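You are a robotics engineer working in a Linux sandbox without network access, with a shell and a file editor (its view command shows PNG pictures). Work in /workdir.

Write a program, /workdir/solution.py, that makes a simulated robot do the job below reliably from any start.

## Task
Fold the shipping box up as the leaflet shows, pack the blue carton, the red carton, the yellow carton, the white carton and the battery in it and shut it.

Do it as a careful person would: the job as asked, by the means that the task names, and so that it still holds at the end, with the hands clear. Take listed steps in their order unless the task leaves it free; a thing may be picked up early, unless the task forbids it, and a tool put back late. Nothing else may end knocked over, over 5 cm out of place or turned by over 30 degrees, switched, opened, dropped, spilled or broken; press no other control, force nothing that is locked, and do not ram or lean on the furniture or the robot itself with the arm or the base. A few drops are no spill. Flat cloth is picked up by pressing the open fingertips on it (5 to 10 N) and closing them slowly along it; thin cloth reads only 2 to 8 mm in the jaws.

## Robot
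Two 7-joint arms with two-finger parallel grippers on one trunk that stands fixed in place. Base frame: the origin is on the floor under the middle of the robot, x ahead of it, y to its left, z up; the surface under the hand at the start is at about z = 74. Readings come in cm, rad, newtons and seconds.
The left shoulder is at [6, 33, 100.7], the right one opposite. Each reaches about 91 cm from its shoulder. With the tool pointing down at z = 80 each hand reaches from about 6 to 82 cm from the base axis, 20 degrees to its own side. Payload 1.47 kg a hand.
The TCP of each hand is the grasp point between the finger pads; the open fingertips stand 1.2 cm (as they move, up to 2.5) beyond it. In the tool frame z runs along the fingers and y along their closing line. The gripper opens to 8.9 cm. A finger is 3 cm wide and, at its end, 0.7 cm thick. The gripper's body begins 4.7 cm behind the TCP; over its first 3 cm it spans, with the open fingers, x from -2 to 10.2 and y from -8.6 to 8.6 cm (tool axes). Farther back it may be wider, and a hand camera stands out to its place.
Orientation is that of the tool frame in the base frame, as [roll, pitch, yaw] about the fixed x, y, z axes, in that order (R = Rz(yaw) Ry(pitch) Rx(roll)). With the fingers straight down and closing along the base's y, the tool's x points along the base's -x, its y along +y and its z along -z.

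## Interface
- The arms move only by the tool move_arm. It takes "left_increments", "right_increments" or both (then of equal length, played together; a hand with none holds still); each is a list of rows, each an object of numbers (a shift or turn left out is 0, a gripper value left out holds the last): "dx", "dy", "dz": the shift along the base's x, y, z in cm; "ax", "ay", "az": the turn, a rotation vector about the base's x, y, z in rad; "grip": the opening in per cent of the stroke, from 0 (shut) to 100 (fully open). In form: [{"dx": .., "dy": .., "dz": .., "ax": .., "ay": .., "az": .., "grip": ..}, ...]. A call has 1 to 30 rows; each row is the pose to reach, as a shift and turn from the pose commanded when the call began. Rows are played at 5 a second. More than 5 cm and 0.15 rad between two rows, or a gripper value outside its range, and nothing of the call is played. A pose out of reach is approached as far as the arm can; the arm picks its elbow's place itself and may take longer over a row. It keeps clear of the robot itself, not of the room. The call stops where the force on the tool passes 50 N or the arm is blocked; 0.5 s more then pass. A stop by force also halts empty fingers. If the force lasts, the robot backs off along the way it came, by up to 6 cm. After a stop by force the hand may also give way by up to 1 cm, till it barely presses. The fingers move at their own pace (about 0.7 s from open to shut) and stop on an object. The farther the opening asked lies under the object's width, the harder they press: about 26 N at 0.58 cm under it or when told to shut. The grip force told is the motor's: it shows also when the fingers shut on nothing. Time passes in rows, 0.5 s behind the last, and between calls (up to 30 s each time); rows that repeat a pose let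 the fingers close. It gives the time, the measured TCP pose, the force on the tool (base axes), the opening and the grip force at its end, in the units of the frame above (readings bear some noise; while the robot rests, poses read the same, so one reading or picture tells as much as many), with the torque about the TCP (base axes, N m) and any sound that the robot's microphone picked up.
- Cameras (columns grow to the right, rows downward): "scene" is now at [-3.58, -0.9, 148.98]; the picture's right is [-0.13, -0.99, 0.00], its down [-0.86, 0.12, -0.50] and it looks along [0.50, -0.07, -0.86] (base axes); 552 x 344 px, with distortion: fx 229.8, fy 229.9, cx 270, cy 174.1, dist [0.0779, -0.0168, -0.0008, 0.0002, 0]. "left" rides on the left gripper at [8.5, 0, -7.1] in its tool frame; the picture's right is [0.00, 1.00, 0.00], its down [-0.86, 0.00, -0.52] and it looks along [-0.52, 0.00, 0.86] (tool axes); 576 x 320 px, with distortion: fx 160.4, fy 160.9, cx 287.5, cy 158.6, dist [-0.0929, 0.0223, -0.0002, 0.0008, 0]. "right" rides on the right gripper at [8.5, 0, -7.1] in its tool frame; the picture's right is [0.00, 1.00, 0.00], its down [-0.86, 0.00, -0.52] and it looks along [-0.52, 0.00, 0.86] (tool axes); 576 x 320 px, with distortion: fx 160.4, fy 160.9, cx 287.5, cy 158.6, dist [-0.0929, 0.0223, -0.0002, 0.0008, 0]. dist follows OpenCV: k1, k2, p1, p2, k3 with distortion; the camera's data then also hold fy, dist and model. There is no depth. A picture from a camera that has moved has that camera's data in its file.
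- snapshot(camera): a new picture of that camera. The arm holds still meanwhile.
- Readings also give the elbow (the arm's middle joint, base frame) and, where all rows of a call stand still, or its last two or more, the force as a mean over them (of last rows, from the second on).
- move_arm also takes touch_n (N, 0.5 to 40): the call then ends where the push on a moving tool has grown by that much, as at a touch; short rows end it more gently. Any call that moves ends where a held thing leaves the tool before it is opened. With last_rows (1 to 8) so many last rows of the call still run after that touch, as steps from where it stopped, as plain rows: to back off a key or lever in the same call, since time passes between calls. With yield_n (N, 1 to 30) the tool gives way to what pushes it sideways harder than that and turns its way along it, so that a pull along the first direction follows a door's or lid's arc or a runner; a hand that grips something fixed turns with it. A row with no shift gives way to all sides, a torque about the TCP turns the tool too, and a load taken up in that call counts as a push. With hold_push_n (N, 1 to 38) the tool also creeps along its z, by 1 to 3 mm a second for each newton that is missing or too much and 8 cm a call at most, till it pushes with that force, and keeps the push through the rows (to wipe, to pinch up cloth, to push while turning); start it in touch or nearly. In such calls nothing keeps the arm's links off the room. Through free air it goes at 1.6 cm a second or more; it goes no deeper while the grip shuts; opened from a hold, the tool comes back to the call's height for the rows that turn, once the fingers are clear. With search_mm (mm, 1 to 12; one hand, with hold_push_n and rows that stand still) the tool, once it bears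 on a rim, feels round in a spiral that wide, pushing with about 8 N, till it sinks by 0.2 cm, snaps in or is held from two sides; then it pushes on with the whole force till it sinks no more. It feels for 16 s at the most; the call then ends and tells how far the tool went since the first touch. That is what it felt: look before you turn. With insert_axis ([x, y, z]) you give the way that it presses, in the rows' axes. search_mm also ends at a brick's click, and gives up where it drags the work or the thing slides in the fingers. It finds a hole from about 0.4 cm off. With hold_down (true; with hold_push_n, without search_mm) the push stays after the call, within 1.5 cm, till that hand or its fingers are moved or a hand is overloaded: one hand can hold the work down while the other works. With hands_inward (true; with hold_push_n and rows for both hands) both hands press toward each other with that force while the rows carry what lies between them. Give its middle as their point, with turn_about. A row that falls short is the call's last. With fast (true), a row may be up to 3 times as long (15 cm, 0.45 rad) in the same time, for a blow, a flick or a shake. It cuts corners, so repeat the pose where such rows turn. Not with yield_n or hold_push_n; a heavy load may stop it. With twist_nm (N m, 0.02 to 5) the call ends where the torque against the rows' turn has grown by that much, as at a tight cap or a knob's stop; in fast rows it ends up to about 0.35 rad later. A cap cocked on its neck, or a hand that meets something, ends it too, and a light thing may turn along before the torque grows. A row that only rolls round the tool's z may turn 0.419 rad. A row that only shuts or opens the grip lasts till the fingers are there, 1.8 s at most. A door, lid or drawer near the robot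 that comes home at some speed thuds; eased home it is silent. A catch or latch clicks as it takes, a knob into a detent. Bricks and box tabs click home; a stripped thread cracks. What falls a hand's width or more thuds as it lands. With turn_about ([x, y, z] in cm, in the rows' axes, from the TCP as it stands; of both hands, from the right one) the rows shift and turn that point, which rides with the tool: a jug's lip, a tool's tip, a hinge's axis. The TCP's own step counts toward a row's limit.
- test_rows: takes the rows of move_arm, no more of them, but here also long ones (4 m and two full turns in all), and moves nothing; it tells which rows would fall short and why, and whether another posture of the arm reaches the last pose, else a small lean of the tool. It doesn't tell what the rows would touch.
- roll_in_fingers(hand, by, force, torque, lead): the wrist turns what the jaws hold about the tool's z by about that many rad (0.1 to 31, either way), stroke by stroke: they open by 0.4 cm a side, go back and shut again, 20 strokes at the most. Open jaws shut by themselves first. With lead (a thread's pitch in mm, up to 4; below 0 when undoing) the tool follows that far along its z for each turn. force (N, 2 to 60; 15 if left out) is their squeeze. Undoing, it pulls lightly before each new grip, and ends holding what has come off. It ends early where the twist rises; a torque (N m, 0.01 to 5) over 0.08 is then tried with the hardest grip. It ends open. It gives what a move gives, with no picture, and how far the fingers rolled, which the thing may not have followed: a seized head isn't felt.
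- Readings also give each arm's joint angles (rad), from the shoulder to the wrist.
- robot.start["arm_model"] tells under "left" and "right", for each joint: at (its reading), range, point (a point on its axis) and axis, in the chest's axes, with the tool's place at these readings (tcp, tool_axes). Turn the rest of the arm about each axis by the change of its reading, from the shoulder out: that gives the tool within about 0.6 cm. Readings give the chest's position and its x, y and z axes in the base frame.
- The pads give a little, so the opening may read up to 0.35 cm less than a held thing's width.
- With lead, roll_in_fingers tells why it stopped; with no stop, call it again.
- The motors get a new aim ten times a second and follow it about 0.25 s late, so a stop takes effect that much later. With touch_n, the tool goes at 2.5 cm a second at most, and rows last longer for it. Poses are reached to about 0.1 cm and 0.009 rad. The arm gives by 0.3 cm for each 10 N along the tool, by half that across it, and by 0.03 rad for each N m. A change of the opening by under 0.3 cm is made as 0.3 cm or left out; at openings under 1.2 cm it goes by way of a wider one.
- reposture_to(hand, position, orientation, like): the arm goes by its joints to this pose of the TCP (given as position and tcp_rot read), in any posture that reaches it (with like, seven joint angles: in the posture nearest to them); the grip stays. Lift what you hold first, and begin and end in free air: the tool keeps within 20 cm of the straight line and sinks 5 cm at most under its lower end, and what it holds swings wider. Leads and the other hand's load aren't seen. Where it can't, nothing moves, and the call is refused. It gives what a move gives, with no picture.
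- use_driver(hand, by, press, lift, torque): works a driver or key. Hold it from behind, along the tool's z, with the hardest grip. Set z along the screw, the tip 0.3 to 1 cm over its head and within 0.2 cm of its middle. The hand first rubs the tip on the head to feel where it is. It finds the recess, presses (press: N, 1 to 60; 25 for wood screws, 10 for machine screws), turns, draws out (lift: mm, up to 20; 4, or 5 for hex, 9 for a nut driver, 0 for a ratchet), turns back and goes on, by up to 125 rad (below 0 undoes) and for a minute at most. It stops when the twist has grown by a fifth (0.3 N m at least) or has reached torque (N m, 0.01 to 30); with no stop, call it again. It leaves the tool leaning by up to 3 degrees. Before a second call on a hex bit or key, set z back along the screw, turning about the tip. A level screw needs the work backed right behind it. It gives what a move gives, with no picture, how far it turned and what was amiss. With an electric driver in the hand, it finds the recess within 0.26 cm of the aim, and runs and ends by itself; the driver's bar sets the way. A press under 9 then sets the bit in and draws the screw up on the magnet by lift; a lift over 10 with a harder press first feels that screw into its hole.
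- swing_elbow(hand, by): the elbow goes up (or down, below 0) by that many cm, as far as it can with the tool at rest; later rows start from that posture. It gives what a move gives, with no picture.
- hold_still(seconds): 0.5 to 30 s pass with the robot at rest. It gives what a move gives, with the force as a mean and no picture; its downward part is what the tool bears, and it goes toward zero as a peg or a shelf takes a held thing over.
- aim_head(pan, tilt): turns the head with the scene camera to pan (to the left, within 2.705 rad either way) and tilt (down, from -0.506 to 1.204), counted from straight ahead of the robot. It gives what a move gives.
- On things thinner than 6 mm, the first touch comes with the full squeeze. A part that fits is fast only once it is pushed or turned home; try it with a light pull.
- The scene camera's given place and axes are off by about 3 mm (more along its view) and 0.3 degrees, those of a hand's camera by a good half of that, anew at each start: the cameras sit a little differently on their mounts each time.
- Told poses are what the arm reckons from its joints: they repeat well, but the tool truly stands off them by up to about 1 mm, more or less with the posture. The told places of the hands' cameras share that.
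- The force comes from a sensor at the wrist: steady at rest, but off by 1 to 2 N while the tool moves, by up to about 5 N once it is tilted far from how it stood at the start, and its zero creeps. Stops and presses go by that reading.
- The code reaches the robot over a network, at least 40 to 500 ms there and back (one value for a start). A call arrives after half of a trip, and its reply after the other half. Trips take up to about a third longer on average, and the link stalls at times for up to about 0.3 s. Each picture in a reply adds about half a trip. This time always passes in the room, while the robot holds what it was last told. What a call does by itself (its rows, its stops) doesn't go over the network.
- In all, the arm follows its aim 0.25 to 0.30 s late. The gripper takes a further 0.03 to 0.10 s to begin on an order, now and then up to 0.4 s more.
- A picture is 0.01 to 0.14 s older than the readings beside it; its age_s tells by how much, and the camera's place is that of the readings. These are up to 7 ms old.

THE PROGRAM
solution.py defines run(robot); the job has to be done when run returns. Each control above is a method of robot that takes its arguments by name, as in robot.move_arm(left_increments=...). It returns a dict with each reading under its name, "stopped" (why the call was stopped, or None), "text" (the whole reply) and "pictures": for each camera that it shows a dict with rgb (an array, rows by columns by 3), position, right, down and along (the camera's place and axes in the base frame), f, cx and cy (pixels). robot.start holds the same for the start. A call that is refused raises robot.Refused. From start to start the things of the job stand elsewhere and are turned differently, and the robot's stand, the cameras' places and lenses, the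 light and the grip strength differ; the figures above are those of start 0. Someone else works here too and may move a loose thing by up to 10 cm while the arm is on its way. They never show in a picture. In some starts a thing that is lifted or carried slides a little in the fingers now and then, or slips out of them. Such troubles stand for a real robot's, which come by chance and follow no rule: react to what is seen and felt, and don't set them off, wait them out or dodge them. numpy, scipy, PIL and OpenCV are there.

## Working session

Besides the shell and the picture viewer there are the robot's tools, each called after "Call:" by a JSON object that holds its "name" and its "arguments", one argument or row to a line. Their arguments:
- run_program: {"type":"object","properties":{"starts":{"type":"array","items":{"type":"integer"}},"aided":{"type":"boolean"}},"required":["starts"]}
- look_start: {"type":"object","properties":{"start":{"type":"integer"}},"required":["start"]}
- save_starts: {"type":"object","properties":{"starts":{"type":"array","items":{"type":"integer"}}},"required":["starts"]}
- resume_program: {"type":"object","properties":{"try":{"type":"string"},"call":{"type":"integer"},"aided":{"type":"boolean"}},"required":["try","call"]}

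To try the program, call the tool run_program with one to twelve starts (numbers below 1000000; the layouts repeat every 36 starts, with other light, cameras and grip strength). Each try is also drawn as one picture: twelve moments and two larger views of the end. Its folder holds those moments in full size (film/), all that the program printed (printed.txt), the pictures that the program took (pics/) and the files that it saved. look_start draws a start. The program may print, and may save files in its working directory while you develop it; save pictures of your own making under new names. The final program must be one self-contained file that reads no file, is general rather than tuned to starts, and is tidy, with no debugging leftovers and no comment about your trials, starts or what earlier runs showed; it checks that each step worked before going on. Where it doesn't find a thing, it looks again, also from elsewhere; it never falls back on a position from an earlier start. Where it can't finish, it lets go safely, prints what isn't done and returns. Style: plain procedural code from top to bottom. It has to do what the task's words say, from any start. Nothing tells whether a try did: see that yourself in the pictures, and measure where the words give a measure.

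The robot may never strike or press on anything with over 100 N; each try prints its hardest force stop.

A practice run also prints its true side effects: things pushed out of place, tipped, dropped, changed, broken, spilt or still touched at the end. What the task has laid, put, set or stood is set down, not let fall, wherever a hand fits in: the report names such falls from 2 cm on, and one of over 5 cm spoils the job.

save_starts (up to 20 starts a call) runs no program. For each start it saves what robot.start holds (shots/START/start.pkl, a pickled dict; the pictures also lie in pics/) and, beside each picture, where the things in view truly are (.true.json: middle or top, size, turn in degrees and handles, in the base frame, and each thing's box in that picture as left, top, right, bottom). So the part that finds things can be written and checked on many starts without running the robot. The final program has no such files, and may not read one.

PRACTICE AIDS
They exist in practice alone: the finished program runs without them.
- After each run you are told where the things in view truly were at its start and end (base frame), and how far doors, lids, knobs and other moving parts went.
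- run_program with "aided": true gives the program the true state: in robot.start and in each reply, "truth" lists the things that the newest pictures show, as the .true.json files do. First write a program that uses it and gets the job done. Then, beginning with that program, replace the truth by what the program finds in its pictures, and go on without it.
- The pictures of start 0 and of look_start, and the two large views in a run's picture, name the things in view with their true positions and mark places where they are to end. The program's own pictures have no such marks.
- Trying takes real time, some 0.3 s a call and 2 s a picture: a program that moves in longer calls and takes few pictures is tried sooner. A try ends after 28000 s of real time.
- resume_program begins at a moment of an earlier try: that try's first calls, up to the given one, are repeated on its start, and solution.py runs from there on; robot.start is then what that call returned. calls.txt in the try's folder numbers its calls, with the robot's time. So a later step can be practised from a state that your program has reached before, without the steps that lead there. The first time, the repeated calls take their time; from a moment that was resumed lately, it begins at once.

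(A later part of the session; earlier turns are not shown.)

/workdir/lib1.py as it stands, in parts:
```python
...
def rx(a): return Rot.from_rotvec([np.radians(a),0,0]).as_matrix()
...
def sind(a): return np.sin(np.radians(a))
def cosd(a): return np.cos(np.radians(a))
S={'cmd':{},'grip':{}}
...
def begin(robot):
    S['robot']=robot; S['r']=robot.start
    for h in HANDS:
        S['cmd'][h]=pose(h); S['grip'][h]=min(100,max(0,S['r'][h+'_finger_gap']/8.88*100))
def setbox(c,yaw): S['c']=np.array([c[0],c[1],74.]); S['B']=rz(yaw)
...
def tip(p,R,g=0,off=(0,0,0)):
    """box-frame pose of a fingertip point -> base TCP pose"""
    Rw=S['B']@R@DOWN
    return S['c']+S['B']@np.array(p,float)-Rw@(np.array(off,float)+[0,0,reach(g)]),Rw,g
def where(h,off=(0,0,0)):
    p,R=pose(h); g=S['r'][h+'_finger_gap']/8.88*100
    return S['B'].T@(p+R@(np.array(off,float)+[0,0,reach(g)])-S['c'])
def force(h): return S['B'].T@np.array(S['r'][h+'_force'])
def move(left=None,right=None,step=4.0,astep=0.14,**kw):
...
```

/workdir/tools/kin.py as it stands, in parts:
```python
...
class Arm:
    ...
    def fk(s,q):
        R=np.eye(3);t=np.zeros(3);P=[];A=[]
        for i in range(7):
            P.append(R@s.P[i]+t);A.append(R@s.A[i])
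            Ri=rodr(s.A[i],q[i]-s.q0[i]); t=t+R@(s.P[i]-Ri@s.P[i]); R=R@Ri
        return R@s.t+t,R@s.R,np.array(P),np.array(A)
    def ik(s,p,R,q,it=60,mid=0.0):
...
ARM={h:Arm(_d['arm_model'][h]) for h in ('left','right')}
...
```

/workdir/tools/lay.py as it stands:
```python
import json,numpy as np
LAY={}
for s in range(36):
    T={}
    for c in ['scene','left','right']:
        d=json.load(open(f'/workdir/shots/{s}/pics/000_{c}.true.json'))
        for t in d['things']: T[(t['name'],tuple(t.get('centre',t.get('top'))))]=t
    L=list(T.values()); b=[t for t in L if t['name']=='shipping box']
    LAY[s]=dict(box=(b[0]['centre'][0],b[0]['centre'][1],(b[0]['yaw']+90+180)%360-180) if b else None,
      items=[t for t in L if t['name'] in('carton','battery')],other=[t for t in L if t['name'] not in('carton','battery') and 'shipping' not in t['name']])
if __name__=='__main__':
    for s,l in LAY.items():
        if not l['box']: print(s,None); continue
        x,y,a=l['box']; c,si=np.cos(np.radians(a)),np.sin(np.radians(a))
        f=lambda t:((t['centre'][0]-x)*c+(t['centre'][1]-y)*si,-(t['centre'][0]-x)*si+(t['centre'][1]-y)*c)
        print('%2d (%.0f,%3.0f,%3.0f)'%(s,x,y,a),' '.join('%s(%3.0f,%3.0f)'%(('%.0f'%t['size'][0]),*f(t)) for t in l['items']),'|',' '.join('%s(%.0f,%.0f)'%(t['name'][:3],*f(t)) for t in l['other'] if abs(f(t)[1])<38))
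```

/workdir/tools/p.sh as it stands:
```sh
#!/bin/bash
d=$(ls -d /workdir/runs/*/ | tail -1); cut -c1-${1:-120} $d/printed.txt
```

```bash
cd /workdir; cat lib1.py > solution.py; cat >> solution.py <<'E'
def run(robot):
    begin(robot); setbox((50.2,-0.5),-20)
    def j(tag):
        r=S['r']; print(tag,where('left'),force('left'),where('right'),force('right'),np.array(r['right_joint angles']),np.array(r['right_elbow']))
    j('start')
    RR=rx(25)
    def at(a,r=3.8): return tip((0,-9.15-r*cosd(a)-0.5*sind(a),max(0.3,0.15+r*sind(a)-0.5*cosd(a))),RR,0)
    for a in np.linspace(70,160,8): 
        move(right=at(a)); j(round(a))
    robot.snapshot(camera='right');robot.snapshot(camera='left');robot.snapshot(camera='scene')
E
```

```text
(no output)
```

Call:
{"name": "resume_program", "arguments": {
  "try": "014_start0",
  "call": 125,
  "aided": true
}}

```text
start 0: the program ran to its end; ended at 205 s after 11 calls; force stops 0; side effects: order box is still touched; order box right side is still touched; picture: runs/019_start0/film.png
truly, at the start (base frame, cm): shipping box middle [49.6, -0.7, 74.1], turned -110.0 degrees; carton middle [34.0, -27.5, 75.0], turned 50.0 degrees; shipping box inside top [49.8, -0.8, 74.3], turned -110.0 degrees; carton middle [34.1, 25.7, 75.0], turned 94.0 degrees; carton middle [39.5, -17.0, 74.9], turned -122.0 degrees; carton middle [69.1, 29.6, 75.0], turned 41.0 degrees; battery middle [63.7, 18.6, 74.8], turned -58.0 degrees; shipping box left front ear middle [44.4, 13.5, 74.1], turned to -0.0 degrees (shut 90.0, open 0.0); shipping box left side middle [53.6, 10.2, 74.1], turned to 0.0 degrees (shut 90.0, open 0.0); polish bottle middle [39.2, 37.0, 78.4], turned -90.0 degrees; shipping box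 right side middle [45.7, -11.6, 74.1], turned to 0.0 degrees (shut 90.0, open 0.0); shipping box right front ear middle [36.5, -8.3, 74.1], turned to -0.0 degrees (shut 90.0, open 0.0); shipping box right back ear middle [54.6, -14.8, 74.1], turned to 0.0 degrees (shut 90.0, open 0.0); shipping box left back ear middle [62.5, 6.9, 74.1], turned to 0.0 degrees (shut 90.0, open 0.0); duster middle [54.8, 41.1, 76.0], its own corners [[48.4, 48.3, 76.8], [53.5, 40.3, 74.1], [51.8, 35.9, 75.9], [60.0, 49.0, 74.1]], 26% lying open; shipping box front wall middle [40.6, 2.6, 74.1], turned to -0.0 degrees (shut 90.0, open 0.0)
truly, at the end (base frame, cm): shipping box middle [50.1, -0.5, 74.1], turned -110.0 degrees; carton middle [34.0, -27.5, 75.0], turned 50.0 degrees; shipping box inside top [50.3, -0.5, 74.3], turned -110.0 degrees; carton middle [34.1, 25.7, 75.0], turned 94.0 degrees; carton middle [39.5, -17.0, 74.9], turned -122.0 degrees; shipping box right side middle [47.7, -7.1, 75.4], turned to 148.6 degrees (shut 90.0, open 0.0); shipping box left side middle [54.1, 10.4, 74.2], turned to 0.1 degrees (shut 90.0, open 0.0); shipping box right back ear middle [56.0, -11.0, 76.7], turned to -34.4 degrees (shut 90.0, open 0.0); shipping box right front ear middle [38.8, -4.8, 76.8], turned to -34.4 degrees (shut 90.0, open 0.0); shipping box left back ear middle [63.0, 7.1, 74.2], turned to 0.1 degrees (shut 90.0, open 0.0); shipping box left front ear middle [44.9, 13.7, 74.2], turned to 0.0 degrees (shut 90.0, open 0.0); shipping box back wall middle [59.1, -3.7, 74.1], turned to 0.1 degrees (shut 90.0, open 0.0); shipping box front wall middle [41.1, 2.8, 74.2], turned to 0.0 degrees (shut 90.0, open 0.0); shipping box wall top middle [38.6, 3.7, 74.2], turned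 to -0.0 degrees (shut 90.0, open 0.0); shipping box inner wall middle [36.0, 4.7, 74.2], turned to -0.0 degrees (shut 90.0, open 0.0); shipping box left lid wing middle [71.5, 3.0, 74.2], turned to 0.0 degrees (shut 90.0, open 0.0)
truly, parts that move: shipping box left front ear turns from 90 (shut) to 0 (open) degrees: -0 at the start, -0 to -0 on the way, 0 at the end; shipping box left side turns from 90 (shut) to 0 (open) degrees: 0 at the start, 0 to 0.1 on the way, 0.1 at the end; shipping box right side turns from 90 (shut) to 0 (open) degrees: 0 at the start, 0 to 148.6 on the way, 148.6 at the end; shipping box right front ear turns from 90 (shut) to 0 (open) degrees: -0 at the start, -34.4 to -0 on the way, -34.4 at the end; shipping box right back ear turns from 90 (shut) to 0 (open) degrees: 0 at the start, -34.4 to 0 on the way, -34.4 at the end; shipping box left back ear turns from 90 (shut) to 0 (open) degrees: 0 at the start, 0 to 0.1 on the way, 0.1 at the end; shipping box front wall turns from 90 (shut) to 0 (open) degrees: -0 at the start, -0 to -0 on the way, 0 at the end; shipping box back wall turns from 90 (shut) to 0 (open) degrees: 0 at the start, 0 to 0.1 on the way, 0.1 at the end
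start [0.12 4.96 0.42] [-3.08  1.75 11.2 ] [ -0.02 -13.01   3.44] [ 0.32  0.01 -0.3 ] [-0.91  0.4   1.21  2.6  -0.04  0.14 -2.53] [ 17.91 -40.32 127.  ]
70 [0.12 4.96 0.42] [-3.05  1.66 11.2 ] [  0.03 -10.93   3.68] [ 0.09  0.03 -0.4 ] [-0.79  0.4   1.13  2.56 -0.04  0.15 -2.48] [ 18.81 -39.2  126.9 ]
83 [0.12 4.96 0.42] [-2.41  1.36 10.7 ] [  0.01 -10.15   3.91] [ 0.19 -1.1  -0.8 ] [-0.76  0.39  1.12  2.54 -0.04  0.15 -2.47] [ 19.   -38.81 126.89]
96 [0.12 4.96 0.42] [-3.08  1.43 11.4 ] [ 0.07 -9.31  4.07] [ 0.38 -1.03 -0.9 ] [-0.72  0.4   1.09  2.52 -0.05  0.16 -2.45] [ 19.29 -38.4  126.83]
109 [0.12 4.96 0.42] [-2.62  1.07 11.  ] [-0.03 -8.51  3.96] [-0.03 -2.25 -0.8 ] [-0.66  0.4   1.05  2.5  -0.05  0.15 -2.43] [ 19.7  -37.89 126.69]
121 [0.12 4.96 0.42] [-3.08  1.75 11.2 ] [ 0.05 -7.69  3.71] [ 0.79 -2.16 -0.5 ] [-0.59  0.41  1.    2.48 -0.07  0.15 -2.41] [ 20.29 -37.4  126.39]
134 [0.12 4.97 0.42] [-2.89  1.5  11.1 ] [ 0.01 -6.96  3.28] [ 0.89 -2.44 -0.2 ] [-0.53  0.43  0.96  2.46 -0.08  0.14 -2.39] [ 21.01 -36.9  126.09]
147 [0.13 4.96 0.42] [-2.67  1.79 10.9 ] [-0.01 -6.4   2.85] [-0.4  -5.04  5.1 ] [-0.48  0.44  0.91  2.45 -0.09  0.12 -2.37] [ 21.6 -36.5 125.8]
160 [0.14 4.98 0.42] [-2.17  1.87 10.8 ] [ 0.   -6.    2.43] [ -2.33 -10.85  13.5 ] [-0.44  0.45  0.88  2.44 -0.1   0.12 -2.36] [ 21.98 -36.21 125.58]
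```

```bash
cd /workdir; cat > lib2.py <<'E'
import numpy as np, cv2
from scipy.spatial.transform import Rotation as Rot
np.set_printoptions(precision=2,suppress=True,linewidth=200)
DOWN=np.array([[-1.,0,0],[0,1,0],[0,0,-1]])
HANDS=('left','right'); HAND={1:'left',-1:'right'}
S={'cmd':{},'grip':{},'c':np.array([50,0,74.]),'B':np.eye(3)}
def turn(axis,a): return Rot.from_rotvec(np.radians(a)*np.array(axis,float)).as_matrix()
def rz(a): return turn([0,0,1],a)
def sind(a): return np.sin(np.radians(a))
def cosd(a): return np.cos(np.radians(a))
def lean(toward,tilt,yaw=180): return turn([-sind(toward),cosd(toward),0],tilt)@rz(yaw)@DOWN
def pose(h):
    r=S['r']; return np.array(r[h+'_position'],float),Rot.from_euler('xyz',r[h+'_tcp_rot']).as_matrix()
def sync(h):
    p,R=pose(h); f=np.array(S['r'][h+'_force'])
    if np.linalg.norm(f)<3: f=f*0
    S['cmd'][h]=(p-0.015*f-0.015*R[:,2]*(R[:,2]@f),R)
def begin(robot):
    S['robot']=robot; S['r']=robot.start
    for h in HANDS:
        sync(h); S['grip'][h]=min(100,max(0,S['r'][h+'_finger_gap']/8.88*100))
def setbox(c,yaw): S['c']=np.array([c[0],c[1],74.]); S['B']=rz(yaw)
def reach(gap): return np.interp(gap,[0,0.89,2.22,4.44,6.66,8.88],[2.45,2.51,2.53,2.37,1.96,1.23])
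def tipoff(R,gap,finger):
    return np.array([0,0 if finger is None else np.sign(R[:,1]@np.array(finger))*gap/2,reach(gap)])
def tip(p,R,gap=0,finger=None):
    return S['c']+S['B']@(np.array(p,float)-R@tipoff(R,gap,finger)),S['B']@R,gap/8.88*100
def where(h,finger=None):
    p,R=pose(h); R=S['B'].T@R
    return S['B'].T@(p-S['c'])+R@tipoff(R,S['r'][h+'_finger_gap'],finger)
def force(h): return S['B'].T@np.array(S['r'].get(h+'_mean force',S['r'][h+'_force']))
def move(paths,step=4.0,astep=0.14,**kw):
    paths={h:(w if isinstance(w,list) else [w]) for h,w in paths.items()}
    m=max(len(w) for w in paths.values())
    last={h:S['cmd'][h]+(S['grip'][h],) for h in paths}
    seq={h:[] for h in paths}
    for i in range(m):
        n=1;seg={}
        for h,w in paths.items():
            p,R,g=w[min(i,len(w)-1)]; p0,R0,g0=last[h]
            d=np.array(p,float)-p0; r=Rot.from_matrix(R@R0.T).as_rotvec()
            n=int(max(n,np.ceil(np.linalg.norm(d)/step),np.ceil(np.linalg.norm(r)/astep),np.ceil(abs(g-g0)/20)))
            seg[h]=(p0,R0,g0,d,r,g); last[h]=(np.array(p,float),R,g)
        for h,(p0,R0,g0,d,r,g) in seg.items():
            seq[h]+=[(p0+d*k/n,Rot.from_rotvec(r*k/n).as_matrix()@R0,g0+(g-g0)*k/n) for k in range(1,n+1)]
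    N=len(next(iter(seq.values())));i=0
    while i<N:
        j=i;args={h+'_increments':[] for h in seq}
        while j<N and j-i<30:
            rv={h:Rot.from_matrix(seq[h][j][1]@S['cmd'][h][1].T).as_rotvec() for h in seq}
            if max(np.linalg.norm(v) for v in rv.values())>2.8: break
            for h in seq:
                row=dict(zip(['dx','dy','dz','ax','ay','az'],map(float,np.r_[seq[h][j][0]-S['cmd'][h][0],rv[h]])))
                row['grip']=float(np.clip(seq[h][j][2],0,100)); args[h+'_increments'].append(row)
            j+=1
        r=S['r']=S['robot'].move_arm(**args,**kw)
        for h in seq:
            S['grip'][h]=seq[h][j-1][2]; S['cmd'][h]=seq[h][j-1][:2]
        notes=[l for l in r['text'].split('\n') if not l.startswith(('t:','left_','right_','chest','head','truth')) and 'joints allow' not in l]
        for l in notes: print('   NOTE',l[:260])
        for h in seq:
            if not r['stopped'] and np.linalg.norm(pose(h)[0]-S['cmd'][h][0])>0.6+0.1*np.linalg.norm(r[h+"_force"]):
                print('   SHORT',h,pose(h)[0]-S['cmd'][h][0]); sync(h)
        if r['stopped']:
            for h in HANDS: sync(h)
            return False
        i=j
    return True
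def rise(h,z):
    p,R=S['cmd'][h]; return np.array([p[0],p[1],max(p[2],74+z)]),R,S['grip'][h]
def wait(t): S['r']=S['robot'].hold_still(seconds=t)
ANG={}
def look(cam='scene',tag='',take=False):
    r=S['robot'].snapshot(camera=cam); out=[]
    T=r.get('truth',[])
    if isinstance(T,dict): T=T.get('things',T)
    S['T']=T
    for t in T:
        if 'now' in t: ANG[t['name'][13:]]=t['now']; out.append('%s=%.0f'%(''.join(w[0] for w in t['name'][13:].split()) if 'flap' not in t['name'] else 'flap',t['now']))
        if t['name']=='shipping box':
            S['true']=(t['centre'],t['yaw']+90); print('  box%s %.0f tilt %s'%(t['centre'],t['yaw']+90,t['tilt']),end='')
            if take: setbox(np.array(t['centre'])+0.0,t['yaw']+90)
    print('  [%s] %s:'%(cam,tag),' '.join(sorted(o for o in out if not o.endswith(('=0','=-0'))))); return r
def rep(h,tag='',finger=None): print('  ',tag,h,'tip',where(h,finger),'F',force(h),'gap',S['r'][h+'_finger_gap'],'t',S['r']['t'],'q',np.array(S['r'][h+'_joint angles']))
LIKE={'left':[0.7,-0.3,-0.3,2.1,-0.1,1.3,0.44],'right':[0.6,-0.1,-0.1,2.0,0,1.3,0.54]}
def home():
    for s in (1,-1):
        h=HAND[s]
        S['r']=S['robot'].reposture_to(hand=h,position=[42,24*s,100],orientation=[np.pi,0,0],like=[-0.25*s,-0.3,0,2.0,0,1.3,0]); sync(h); rep(h,'home')
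E
python3 - <<'E'
import sys; sys.path.insert(0,'tools')
from kin import *
np.set_printoptions(precision=2,suppress=True,linewidth=200)
R=Rot.from_euler('xyz',[np.pi,0,0]).as_matrix()
for h,s in (('left',1),('right',-1)):
    print(h,ARM[h].fk([0,0,0,2,0,1.3,0])[:2])
    for q1 in (-0.6,0,0.6):
        print(ARM[h].ik(np.array([42,24*s,100.]),R,[q1,-0.3,0,2,0,1.3,0]))
import json
from lay import LAY
print(set(t['foot_top_z'][0] for l in LAY.values() for t in l['items']))
print(LAY[26])
E
```

```text
left (array([49.23, 33.02, 97.23]), array([[ 0.99,  0.  , -0.16],
       [ 0.  , -1.  , -0.  ],
       [-0.16,  0.  , -0.99]]))
(array([-0.26, -0.39,  0.44,  2.3 ,  0.17,  1.21,  0.09]), np.float64(0.0030543181243376976), np.float64(0.00014624957979259218))
(array([ 0.08, -0.36,  0.14,  2.3 ,  0.05,  1.2 ,  0.2 ]), np.float64(0.0002323467005935945), np.float64(4.917282903560536e-06))
(array([ 0.4 , -0.36, -0.13,  2.3 , -0.05,  1.2 ,  0.29]), np.float64(0.0028741524414996737), np.float64(2.5682147807631866e-05))
right (array([ 49.24, -33.01,  97.22]), array([[ 0.99, -0.  , -0.16],
       [-0.  , -1.  ,  0.  ],
       [-0.16, -0.  , -0.99]]))
(array([-0.26, -0.39,  0.44,  2.3 ,  0.17,  1.21,  0.09]), np.float64(0.0030370628702158973), np.float64(0.00014548915520944767))
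(array([ 0.08, -0.36,  0.14,  2.3 ,  0.05,  1.2 ,  0.2 ]), np.float64(0.00023091544296324683), np.float64(4.896635208165424e-06))
(array([ 0.4 , -0.36, -0.14,  2.3 , -0.05,  1.2 ,  0.29]), np.float64(0.002889067155834587), np.float64(2.5799994315774564e-05))
{74.0}
{'box': (42.8, -6.5, -5.0), 'items': [{'name': 'carton', 'centre': [63.1, -27.7, 75.0], 'size': [8.8, 3.0, 2.1], 'yaw': 95.0, 'tilt': 0, 'foot_top_z': [74.0, 76.1], 'box': [258, 137, 300, 156]}, {'name': 'carton', 'centre': [39.1, 17.5, 75.0], 'size': [8.8, 3.0, 2.1], 'yaw': 117.0, 'tilt': 0, 'foot_top_z': [74.0, 76.1], 'box': [519, -108, 775, 38]}, {'name': 'carton', 'centre': [50.7, -27.2, 74.9], 'size': [5.8, 2.4, 1.8], 'yaw': -70.0, 'tilt': 0, 'foot_top_z': [74.0, 75.8], 'box': [263, 74, 298, 99]}, {'name': 'carton', 'centre': [50.8, 23.1, 75.0], 'size': [5.2, 2.7, 2.0], 'yaw': -21.0, 'tilt': 0, 'foot_top_z': [74.0, 76.0], 'box': [506, 71, 576, 109]}, {'name': 'battery', 'centre': [65.8, 28.1, 74.8], 'size': [4.8, 2.6, 1.7], 'yaw': -55.0, 'tilt': 0, 'foot_top_z': [74.0, 75.7], 'box': [486, 148, 515, 166]}], 'other': [{'name': 'polish bottle', 'centre': [39.2, 32.0, 78.4], 'size': [3.2, 3.2, 8.8], 'yaw': -90.0, 'tilt': 0, 'foot_top_z': [74.0, 82.8], 'box': [751, -251, 1317, -21]}, {'name': 'duster', 'centre': [54.8, 36.1, 76.0], 'corners': [[48.1, 42.0, 74.2], [56.3, 26.8, 75.3], [64.6, 37.1, 75.7], [60.0, 44.0, 74.1]], 'top_z': 79.7, 'own_corners': [[48.4, 43.3, 76.8], [53.5, 35.3, 74.1], [51.8, 30.9, 75.9], [60.0, 44.0, 74.1]], 'lies_open': 0.26, 'box': [521, 25, 905, 155]}, {'name': 'oil bottle', 'centre': [39.2, 38.5, 77.8], 'size': [2.6, 2.6, 7.6], 'yaw': -90.0, 'tilt': 0, 'foot_top_z': [74.0, 81.6], 'box': [935, -162, 1254, -68]}, {'name': 'pick tin', 'centre': [32.2, 35.5, 75.4], 'size': [4.2, 4.2, 2.8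], 'yaw': -90.0, 'tilt': 0, 'foot_top_z': [74.0, 76.8], 'box': [1256, -422, 1446, -284]}]}
```

```bash
cd /workdir; sed -i 's/like=\[-0.25\*s,-0.3,0,2.0,0,1.3,0\]/like=[0.24*s,-0.36,0,2.3,0,1.2,0.24*s]/; /^LIKE=/d' lib2.py
cat > steps.py <<'E'
def hold(s,u,v,tilt=25,press=1.0):
    h=HAND[s]; R=lean(90*s,tilt)
    move({h:[rise(h,11),tip((u,v,9),R),tip((u,v,1.0),R)]})
    move({h:[tip((u,v,0.3-press),R)]*2},step=0.3); rep(h,'hold')
def lift(s,hinge,out,width,yaw,squeeze=10,top=55):
    """hinge: (u,v) of the point on the crease; out: direction (deg) from crease to the free edge"""
    h=HAND[s]; d=np.array([cosd(out),sind(out),0]); H=np.array([*hinge,0]); Z=np.array([0,0,1.]); gap=5.5
    def at(r,a,z): return tip(H+d*r*cosd(a)+Z*(z+r*sind(a)),lean(out,9+a/3,yaw),gap,d)
    move({h:[rise(h,11),at(width+0.7,0,9),at(width+0.7,0,0.8),at(width+0.7,0,0.8),at(width+0.7,0,0.8)]}); f0=force(h)
    move({h:[at(width+0.7,0,-0.2)]*3},step=0.25); rep(h,'touch',d); z=where(h,d)[2]-0.07
    r=width-squeeze/12
    move({h:[at(width+0.7,0,z)]+[at(r,0,z)]*3},step=0.25); rep(h,'squeeze',d); print('    f0',f0)
    move({h:[at(r,a,z+min(a,5)*0.02) for a in np.arange(4,top+1,4)]+[at(r,top,0.1)]*2},step=0.4); rep(h,'lifted',d); look(h)
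    p,R,g=at(r,top,0.1)
    move({h:[(p+S['B']@(d*2.5+Z*0.5),R,g)]},step=0.6); look(h,'released')
def side(s):
    h=HAND[s]
    hold(-s,0,0)
    lift(s,(0,9.15*s),90*s,4.85,180)
    R=lean(90*s,33)
    def at(a): return tip((0,s*(9.15+3.8*cosd(a)+0.5*sind(a)),max(0.6,0.15+3.8*sind(a)-0.5*cosd(a))),R)
    move({h:[tip((0,s*15.5,6),R),tip((0,s*15.5,6),R),tip((0,s*15,0.6),R)]})
    move({h:[at(a) for a in np.linspace(15,136,14)]},step=1); wait(7); rep(h,'folded'); look(h)
    move({h:[at(a) for a in (120,105,90,75)]+[tip((0,s*13,9),R)]},step=2); look(h,'rest',True)
def ear(s,e):
    h=HAND[s]; R=lean(0,0); inner=(0,-s,0)
    def at(a,gap=6.5,z=2.5,rho=4.2,back=0):
        u=e*(6.82+rho*cosd(a)+0.15*sind(a)+1.5); v=9.5-rho*sind(a)+0.15*cosd(a)+(0.9 if a<90 else 0)+back
        return tip((u,s*v,z),R,gap,inner)
    def pinch(gap): return tip((e*1.6,s*(9.3-gap),2.5),R,gap,inner)
    move({h:[rise(h,11),at(0,z=9,back=1.6),at(0,back=1.6)]})
    arc=[at(a) for a in np.linspace(0,115,12)]
    move({h:arc[:6]},step=1); rep(h,'ear 52',inner); look(h)
    move({h:arc[6:]},step=1); rep(h,'ear 115',inner); look(h)
    move({h:[pinch(3.8),pinch(2.3)]},step=1); wait(7); rep(h,'pinched',inner); look(h)
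    move({h:[pinch(3.8),at(115),at(100),at(85),at(85,z=9)]},step=1.5); look(h,'rest',True)
E
cat lib2.py steps.py > solution.py; cat >> solution.py <<'E'
def run(robot):
    begin(robot); setbox((42.8,-6.5),-5); home(); look('scene','',True)
    side(-1); side(1)
    hold(1,3,1.5); ear(-1,-1)
    move({'right':tip((0,-16,12),lean(-90,25))})
    move({'left':[rise('left',11),tip((0,16,12),lean(90,25))]})
    hold(-1,3,-1.5); ear(1,-1); look('scene')
E
```

```text
(no output)
```

Call:
{"name": "run_program", "arguments": {
  "starts": [26],
  "aided": true
}}

```text
start 26: the program ran to its end; ended at 152 s after 61 calls; force stops 3, the hardest at 50 N; side effects: order box is still touched; picture: runs/020_start26/film.png
truly, at the start (base frame, cm): shipping box middle [42.8, -6.5, 74.1], turned -95.0 degrees; carton middle [63.1, -27.7, 75.0], turned 95.0 degrees; shipping box inside top [42.9, -6.5, 74.3], turned -95.0 degrees; carton middle [39.1, 17.5, 75.0], turned 117.0 degrees; carton middle [50.7, -27.2, 74.9], turned -70.0 degrees; carton middle [50.8, 23.1, 75.0], turned -21.0 degrees; battery middle [65.8, 28.1, 74.8], turned -55.0 degrees; polish bottle middle [39.2, 32.0, 78.4], turned -90.0 degrees; shipping box right back ear middle [51.3, -18.9, 74.1], turned to 0.0 degrees (shut 90.0, open 0.0); duster middle [54.8, 36.1, 76.0], its own corners [[48.4, 43.3, 76.8], [53.5, 35.3, 74.1], [51.8, 30.9, 75.9], [60.0, 44.0, 74.1]], 26% lying open; shipping box right lid wing middle [60.7, -18.6, 74.1], turned to 0.0 degrees (shut 90.0, open 0.0); oil bottle middle [39.2, 38.5, 77.8], turned -90.0 degrees; shipping box left side middle [43.8, 5.0, 74.1], turned to 0.0 degrees (shut 90.0, open 0.0); shipping box left back ear middle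 [53.3, 4.1, 74.1], turned to 0.0 degrees (shut 90.0, open 0.0); shipping box right side middle [41.8, -18.1, 74.1], turned to 0.0 degrees (shut 90.0, open 0.0); pick tin middle [32.2, 35.5, 75.4], turned -90.0 degrees
truly, at the end (base frame, cm): shipping box middle [44.0, -5.8, 74.1], turned -95.0 degrees; shipping box inside top [44.2, -5.8, 74.3], turned -95.0 degrees; carton middle [39.1, 17.5, 75.0], turned 117.0 degrees; carton middle [50.7, -27.2, 74.9], turned -70.0 degrees; carton middle [50.8, 23.1, 75.0], turned -21.0 degrees; battery middle [65.8, 28.1, 74.8], turned -55.0 degrees; shipping box back wall middle [53.6, -6.6, 74.1], turned to 0.1 degrees (shut 90.0, open 0.0); shipping box right side middle [43.2, -15.6, 76.4], turned to 72.3 degrees (shut 90.0, open 0.0); shipping box right back ear middle [52.7, -16.4, 76.4], turned to 0.0 degrees (shut 90.0, open 0.0); shipping box right front ear middle [36.9, -12.3, 77.3], turned to 96.0 degrees (shut 90.0, open 0.0); shipping box left front ear middle [35.3, 6.6, 74.2], turned to 0.1 degrees (shut 90.0, open 0.0); shipping box front wall middle [34.5, -5.0, 74.2], turned to 0.1 degrees (shut 90.0, open 0.0); shipping box left side middle [45.0, 5.7, 74.2], turned to 0.1 degrees (shut 90.0, open 0.0); shipping box wall top middle [31.7, -4.7, 74.2], turned to -0.0 degrees (shut 90.0, open 0.0); shipping box inner wall middle [29.1, -4.5, 74.2], turned to -0.0 degrees (shut 90.0, open 0.0); shipping box left back ear middle [54.5, 4.9, 74.2], turned to 0.4 degrees (shut 90.0, open 0.0)
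truly, parts that move: shipping box right back ear turns from 90 (shut) to 0 (open) degrees: 0 at the start, 0 to 0 on the way, 0 at the end; shipping box right lid wing turns from 90 (shut) to 0 (open) degrees: 0 at the start, 0 to 0 on the way, 0 at the end; shipping box left side turns from 90 (shut) to 0 (open) degrees: 0 at the start, -0.1 to 0.2 on the way, 0.1 at the end; shipping box left back ear turns from 90 (shut) to 0 (open) degrees: 0 at the start, 0 to 0.4 on the way, 0.4 at the end; shipping box right side turns from 90 (shut) to 0 (open) degrees: 0 at the start, 0 to 129 on the way, 72.3 at the end; shipping box lid turns from 90 (shut) to 0 (open) degrees: -0 at the start, -0 to -0 on the way, -0 at the end; shipping box right front ear turns from 90 (shut) to 0 (open) degrees: -0 at the start, -0 to 161.5 on the way, 96 at the end; shipping box front wall turns from 90 (shut) to 0 (open) degrees: -0 at the start, -0 to 0.2 on the way, 0.1 at the end
d left tip [0.01 6.77 3.16] F [-0.01 -0.16  0.37] gap 0.0 t 89.4 q [ 0.25  0.31  0.34  2.31  1.04  0.47 -0.46]
  box[43.7, -5.8, 74.2] -5 tilt 0  [left] : rs=76
   NOTE stops so far: 3, the hardest at 50 N
  box[43.7, -5.8, 74.2] -5 tilt 0  [left] rest: rs=76
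   NOTE stops so far: 3, the hardest at 50 N
   NOTE stops so far: 3, the hardest at 50 N
   hold left tip [3.11 1.41 0.28] F [-6.21  4.48 18.7 ] gap 0.0 t 97.1 q [ 0.35  0.51  0.33  2.11  0.61  0.38 -0.03]
   NOTE stops so far: 3, the hardest at 50 N
   NOTE stops so far: 3, the hardest at 50 N
   ear 52 right tip [-11.02  -7.18   2.51] F [-0.54 -0.75  0.  ] gap 6.46 t 102.1 q [-0.23 -0.18  0.9   2.79  0.3   0.49  0.47]
  box[43.9, -5.9, 74.1] -5 tilt 0  [right] : rfe=49 rs=86
   NOTE stops so far: 3, the hardest at 50 N
   ear 115 right tip [-6.72 -5.66  2.55] F [-1.2 -0.1 -0.2] gap 6.46 t 105.0 q [-0.36  0.01  0.92  2.65 -0.02  0.49  0.66]
  box[43.9, -5.9, 74.1] -5 tilt 0  [right] : rfe=111 rs=80
   NOTE stops so far: 3, the hardest at 50 N
   pinched right tip [-1.63 -7.03  2.55] F [ 0.7  -1.25  0.49] gap 2.24 t 115.8 q [-0.41  0.18  0.88  2.48 -0.26  0.56  0.78]
  box[43.9, -5.9, 74.1] -5 tilt 0  [right] : rfe=162 rs=93
   NOTE stops so far: 3, the hardest at 50 N
  box[43.9, -6.0, 74.1] -5 tilt 0  [right] rest: rfe=96 rs=72
   NOTE stops so far: 3, the hardest at 50 N
   NOTE stops so far: 3, the hardest at 50 N
   NOTE stops so far: 3, the hardest at 50 N
   NOTE stops so far: 3, the hardest at 50 N
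   hold right tip [ 2.99 -1.48  0.31] F [-8.33 -4.64 23.1 ] gap 0.0 t 128.8 q [-0.1   0.37  0.57  2.38  0.7   0.29 -0.15]
   NOTE stops so far: 3, the hardest at 50 N
   NOTE stops so far: 3, the hardest at 50 N
   ear 52 left tip [-11.02   7.13   2.59] F [ 0.12 -0.19 -0.2 ] gap 6.53 t 133.4 q [ 0.27  0.12  0.5   2.53 -0.12  0.51  0.78]
  box[43.9, -5.8, 74.1] -5 tilt 0  [left] : rfe=96 rs=72
   NOTE stops so far: 3, the hardest at 50 N
   ear 115 left tip [-6.69  5.62  2.56] F [-0.18 -0.22  0.1 ] gap 6.53 t 136.3 q [ 0.28  0.24  0.46  2.37 -0.2   0.56  0.8 ]
  box[44.0, -5.8, 74.1] -5 tilt 0  [left] : rfe=96 rs=72
   NOTE stops so far: 3, the hardest at 50 N
   pinched left tip [-1.6   6.96  2.56] F [-0.09 -0.17 -0.12] gap 2.3 t 147.2 q [ 0.28  0.35  0.42  2.19 -0.24  0.64  0.78]
  box[44.0, -5.8, 74.1] -5 tilt 0  [left] : rfe=96 rs=72
   NOTE stops so far: 3, the hardest at 50 N
  box[44.0, -5.8, 74.1] -5 tilt 0  [left] rest: rfe=96 rs=72
  box[44.0, -5.8, 74.1] -5 tilt 0  [scene] : rfe=96 rs=72
```

```bash
cd /workdir; tools/p.sh 200
```

```text
   home left tip [-3.43 30.32 24.76] F [ 0.09  0.11 -0.1 ] gap 8.9 t 3.9 q [ 0.23 -0.35  0.01  2.3   0.    1.2   0.24]
   home right tip [  0.71 -17.49  24.81] F [-0.09 -0.11 -0.1 ] gap 8.9 t 8.0 q [-0.19 -0.38  0.38  2.29  0.14  1.21  0.12]
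  box[42.8, -6.5, 74.1] -5 tilt 0  [scene] : 
   hold left tip [ 0.08 -0.06  0.29] F [-6.08  5.19 19.  ] gap 0.0 t 14.2 q [ 0.45  0.47  0.32  2.18  0.72  0.32 -0.04]
   touch right tip [ -0.04 -14.82   0.04] F [-2.77 -1.71  6.84] gap 5.57 t 19.2 q [-0.09  0.13  0.43  2.61  0.24  0.36  0.2 ]
   squeeze right tip [  0.02 -13.98   0.1 ] F [ -0.06 -12.13   4.17] gap 5.76 t 22.1 q [-0.07  0.15  0.42  2.6   0.2   0.36  0.26]
    f0 [ 0.48  0.1  -0.44]
   lifted right tip [  0.07 -12.31   3.61] F [ -2.02 -12.52   7.8 ] gap 5.76 t 26.2 q [-0.24  0.01  0.53  2.6   0.93  0.53 -0.43]
  box[43.0, -6.5, 74.1] -5 tilt 0  [right] : rs=46
  box[43.0, -6.5, 74.1] -5 tilt 0  [right] released: rs=21
   folded right tip [ 0.04 -6.91  3.12] F [ 0.38 -2.81  0.45] gap 0.0 t 43.5 q [-0.2   0.11  0.52  2.57  1.15  0.52 -0.64]
  box[43.1, -6.4, 74.1] -5 tilt 0  [right] : rs=129
  box[43.1, -6.4, 74.1] -5 tilt 0  [right] rest: rs=76
   NOTE stops so far: 1, the hardest at 50 N
   NOTE stopped in row 7 (right hand): the force on the tool passed its limit at 50 N (the readings are from after the stop) (hand on the other arm); the commanded pose is now the measured one
   NOTE stops so far: 2, the hardest at 50 N
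   NOTE stopped in row 12 (right hand): the force on the tool passed its limit at 50 N (the readings are from after the stop) (hand on the other arm); the commanded pose is now the measured one
   hold right tip [ 1.22 -1.28  7.7 ] F [-0.93 -3.09  1.3 ] gap 0.0 t 52.2 q [-0.13  0.06  0.61  2.48  0.78  0.48 -0.09]
   NOTE stops so far: 3, the hardest at 50 N
   NOTE stopped in row 3 (left hand): the force on the tool passed its limit at 50 N (the readings are from after the stop) (hand on the other arm); the commanded pose is now the measured one
   NOTE stops so far: 3, the hardest at 50 N
   NOTE stops so far: 3, the hardest at 50 N
   touch left tip [ 0.05 14.72 -0.1 ] F [-0.14 -0.99  1.85] gap 5.5 t 65.1 q [0.53 0.33 0.06 2.32 0.27 0.44 0.26]
   NOTE stops so far: 3, the hardest at 50 N
   squeeze left tip [ 0.23 13.47  0.28] F [-0.87  3.47  8.74] gap 5.57 t 68.0 q [0.57 0.33 0.05 2.29 0.24 0.46 0.31]
    f0 [ 0.59  1.26 -0.1 ]
   NOTE stops so far: 3, the hardest at 50 N
   lifted left tip [ 0.03 11.46  3.4 ] F [-0.18 -0.22  0.1 ] gap 5.47 t 72.0 q [ 0.27  0.24  0.29  2.34  0.81  0.49 -0.26]
  box[43.7, -5.8, 74.2] -5 tilt 0  [left] : rs=76
   NOTE stops so far: 3, the hardest at 50 N
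  box[43.7, -5.8, 74.2] -5 tilt 0  [left] released: rs=76
   NOTE stops so far: 3, the hardest at 50 N
   NOTE stops so far: 3, the hardest at 50 N
   folded left tip [0.01 6.77 3.16] F [-0.01 -0.16  0.37] gap 0.0 t 89.4 q [ 0.25  0.31  0.34  2.31  1.04  0.47 -0.46]
  box[43.7, -5.8, 74.2] -5 tilt 0  [left] : rs=76
   NOTE stops so far: 3, the hardest at 50 N
  box[43.7, -5.8, 74.2] -5 tilt 0  [left] rest: rs=76
   NOTE stops so far: 3, the hardest at 50 N
   NOTE stops so far: 3, the hardest at 50 N
   hold left tip [3.11 1.41 0.28] F [-6.21  4.48 18.7 ] gap 0.0 t 97.1 q [ 0.35  0.51  0.33  2.11  0.61  0.38 -0.03]
   NOTE stops so far: 3, the hardest at 50 N
   NOTE stops so far: 3, the hardest at 50 N
   ear 52 right tip [-11.02  -7.18   2.51] F [-0.54 -0.75  0.  ] gap 6.46 t 102.1 q [-0.23 -0.18  0.9   2.79  0.3   0.49  0.47]
  box[43.9, -5.9, 74.1] -5 tilt 0  [right] : rfe=49 rs=86
   NOTE stops so far: 3, the hardest at 50 N
   ear 115 right tip [-6.72 -5.66  2.55] F [-1.2 -0.1 -0.2] gap 6.46 t 105.0 q [-0.36  0.01  0.92  2.65 -0.02  0.49  0.66]
  box[43.9, -5.9, 74.1] -5 tilt 0  [right] : rfe=111 rs=80
   NOTE stops so far: 3, the hardest at 50 N
   pinched right tip [-1.63 -7.03  2.55] F [ 0.7  -1.25  0.49] gap 2.24 t 115.8 q [-0.41  0.18  0.88  2.48 -0.26  0.56  0.78]
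  box[43.9, -5.9, 74.1] -5 tilt 0  [right] : rfe=162 rs=93
   NOTE stops so far: 3, the hardest at 50 N
  box[43.9, -6.0, 74.1] -5 tilt 0  [right] rest: rfe=96 rs=72
   NOTE stops so far: 3, the hardest at 50 N
   NOTE stops so far: 3, the hardest at 50 N
   NOTE stops so far: 3, the hardest at 50 N
   NOTE stops so far: 3, the hardest at 50 N
   hold right tip [ 2.99 -1.48  0.31] F [-8.33 -4.64 23.1 ] gap 0.0 t 128.8 q [-0.1   0.37  0.57  2.38  0.7   0.29 -0.15]
   NOTE stops so far: 3, the hardest at 50 N
   NOTE stops so far: 3, the hardest at 50 N
   ear 52 left tip [-11.02   7.13   2.59] F [ 0.12 -0.19 -0.2 ] gap 6.53 t 133.4 q [ 0.27  0.12  0.5   2.53 -0.12  0.51  0.78]
  box[43.9, -5.8, 74.1] -5 tilt 0  [left] : rfe=96 rs=72
   NOTE stops so far: 3, the hardest at 50 N
   ear 115 left tip [-6.69  5.62  2.56] F [-0.18 -0.22  0.1 ] gap 6.53 t 136.3 q [ 0.28  0.24  0.46  2.37 -0.2   0.56  0.8 ]
  box[44.0, -5.8, 74.1] -5 tilt 0  [left] : rfe=96 rs=72
   NOTE stops so far: 3, the hardest at 50 N
   pinched left tip [-1.6   6.96  2.56] F [-0.09 -0.17 -0.12] gap 2.3 t 147.2 q [ 0.28  0.35  0.42  2.19 -0.24  0.64  0.78]
  box[44.0, -5.8, 74.1] -5 tilt 0  [left] : rfe=96 rs=72
   NOTE stops so far: 3, the hardest at 50 N
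  box[44.0, -5.8, 74.1] -5 tilt 0  [left] rest: rfe=96 rs=72
  box[44.0, -5.8, 74.1] -5 tilt 0  [scene] : rfe=96 rs=72
```

```bash
cd /workdir; sed -i "s/if not l.startswith(('t:',/if not l.startswith(('t:','stops so',/" lib2.py
python3 - <<'E'
s=open('lib2.py').read()
s=s.replace("""def rep(h,tag='',finger=None): print('  ',tag,h,'tip',where(h,finger),'F',force(h),'gap',S['r'][h+'_finger_gap'],'t',S['r']['t'],'q',np.array(S['r'][h+'_joint angles']))""",
"""def rep(h,tag='',finger=None): print(tag,h[0],where(h,finger).round(1),'F',force(h).round(1),'g',S['r'][h+'_finger_gap'],'t',S['r']['t'])""")
s=s.replace("""print('  box%s %.0f tilt %s'%(t['centre'],t['yaw']+90,t['tilt']),end='')""","""print('  box%s %.0f/%s'%(t['centre'],t['yaw']+90,t['tilt']),end='')""")
s=s.replace("print('  [%s] %s:'%(cam,tag),","print('  %s:'%(tag),")
open('lib2.py','w').write(s)
E
cat > steps.py <<'E'
Z=np.array([0,0,1.])
def aside(s): return tip((0,17*s,12),lean(90*s,25))
def hold(s,u,v,tilt=25,press=1.1):
    h=HAND[s]; R=lean(90*s,tilt); o=HAND[-s]
    move({o:[rise(o,11),aside(-s)],h:[rise(h,11),aside(s)]})
    move({h:[tip((u,v,9),R),tip((u,v,1.0),R),tip((u,v,0.3),R),tip((u,v,0.3-press/2),R),tip((u,v,0.3-press),R)]}); rep(h,'hold')
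def lift(s,hinge,out,width,yaw,squeeze=10,top=55):
    """hinge: (u,v) of the point on the crease; out: direction (deg) from crease to the free edge"""
    h=HAND[s]; d=np.array([cosd(out),sind(out),0]); H=np.array([*hinge,0]); gap=5.5
    def at(r,a,z): return tip(H+d*r*cosd(a)+Z*(z+r*sind(a)),lean(out,9+a/3,yaw),gap,d)
    move({h:[rise(h,11),at(width+0.7,0,9),at(width+0.7,0,0.8),at(width+0.7,0,0.3),at(width+0.7,0,0),at(width+0.7,0,-0.2)]})
    rep(h,'touch',d); z=where(h,d)[2]-0.07
    r=width-squeeze/12
    move({h:[at(width+0.7,0,z)]+[at(r,0,z)]},step=0.35); rep(h,'squeeze',d)
    move({h:[at(r,a,z+min(a,5)*0.02) for a in np.linspace(0,top,12)[1:]]},step=0.8); rep(h,'lifted',d)
    p,R,g=at(r,top,0.1)
    move({h:[(p+S['B']@(d*2.5+Z*0.5),R,g)]},step=1)
def side(s):
    h=HAND[s]
    hold(-s,0,0)
    lift(s,(0,9.15*s),90*s,4.85,180)
    R=lean(90*s,33)
    def at(a): return tip((0,s*(9.15+3.8*cosd(a)+0.5*sind(a)),max(0.6,0.15+3.8*sind(a)-0.5*cosd(a))),R)
    move({h:[tip((0,s*15.5,5),R),tip((0,s*15,0.6),R)]+[at(a) for a in np.linspace(15,144,14)]},step=2); wait(6); rep(h,'folded'); look(h)
    move({h:[at(a) for a in (130,115,100,90,80,70)]+[tip((0,s*13,9),R)]},step=2); look(h,'rest',True)
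def ear(s,e,hand=None):
    h=hand or HAND[s]; R=lean(0,0); inner=(0,-s,0)
    def at(a,gap=6.5,z=2.5,rho=4.2,back=0):
        u=e*(6.82+rho*cosd(a)+0.15*sind(a)+1.5); v=9.5-rho*sind(a)+0.15*cosd(a)+(0.9 if a<90 else 0)+back
        return tip((u,s*v,z),R,gap,inner)
    def pinch(gap,z=2.5): return tip((e*1.6,s*(9.3-gap),z),R,gap,inner)
    move({h:[rise(h,11),at(0,z=9,back=1.6),at(0,back=1.6)]+[at(a) for a in np.linspace(0,115,12)]+[pinch(4.5),pinch(3),pinch(1.7)]},step=2.5)
    wait(3); rep(h,'pinched',inner); look(h)
    move({h:[pinch(4),pinch(4,9)]},step=2); look(h,'rest',True)
def front(s):
    h=HAND[s]; yaw=180+90*s; inner=(1,0,0)
    lift(s,(-7.15,0),180,10.15,yaw,squeeze=8,top=36); look(h,'lifted')
    R=lean(180,31,yaw)
    def up(a): return tip((-7.15-8.5*cosd(a)-0.75*sind(a),0,max(0.6,0.15+8.5*sind(a)-0.5*cosd(a))),R)
    move({h:[tip((-19,0,6),R),tip((-18.5,0,0.8),R)]+[up(a) for a in np.linspace(10,88,10)]},step=2); rep(h,'up'); look(h)
    def over(b):
        n=np.array([-cosd(b),0,sind(b)]); d=np.array([sind(b),0,cosd(b)])
        if b<=90: return tip(np.array([-7.15,0,4.97])+4.3*d+(0.15+max(0,0.7*cosd(b+31)))*n,R,min(1,b/60)*5.26,inner)
        p=np.array([-6.46,0,4.97])+3.6*d+0.15*n; t=np.interp(b,[90,160],[31,0])
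        return tip(p,lean(180,t,yaw),(p[0]+7.3)/cosd(t),inner)
    for b in range(0,180,20):
        move({h:[over(b+k) for k in (5,10,15,20)]}); rep(h,b+20,inner); look(h)
    move({h:tip((-6.8,0,1.4),lean(0,0,yaw),0.7)}); rep(h,'pinch'); print(S['r'][h+'_gripper_force']); look(h)
    move({h:[tip((-6.8,0,1.4),lean(0,0,yaw),3.5)]*2+[tip((-6.8,0,9),lean(0,0,yaw),3.5)]}); look(h,'rest',True)
E
cat lib2.py steps.py > solution.py; cat >> solution.py <<'E'
def run(robot):
    begin(robot); setbox((42.8,-6.5),-5); home()
    side(-1); side(1); ear(1,-1)
    hold(1,2,1.5); ear(-1,-1); look('scene')
    front(-1); look('scene')
E
```

```text
(no output)
```

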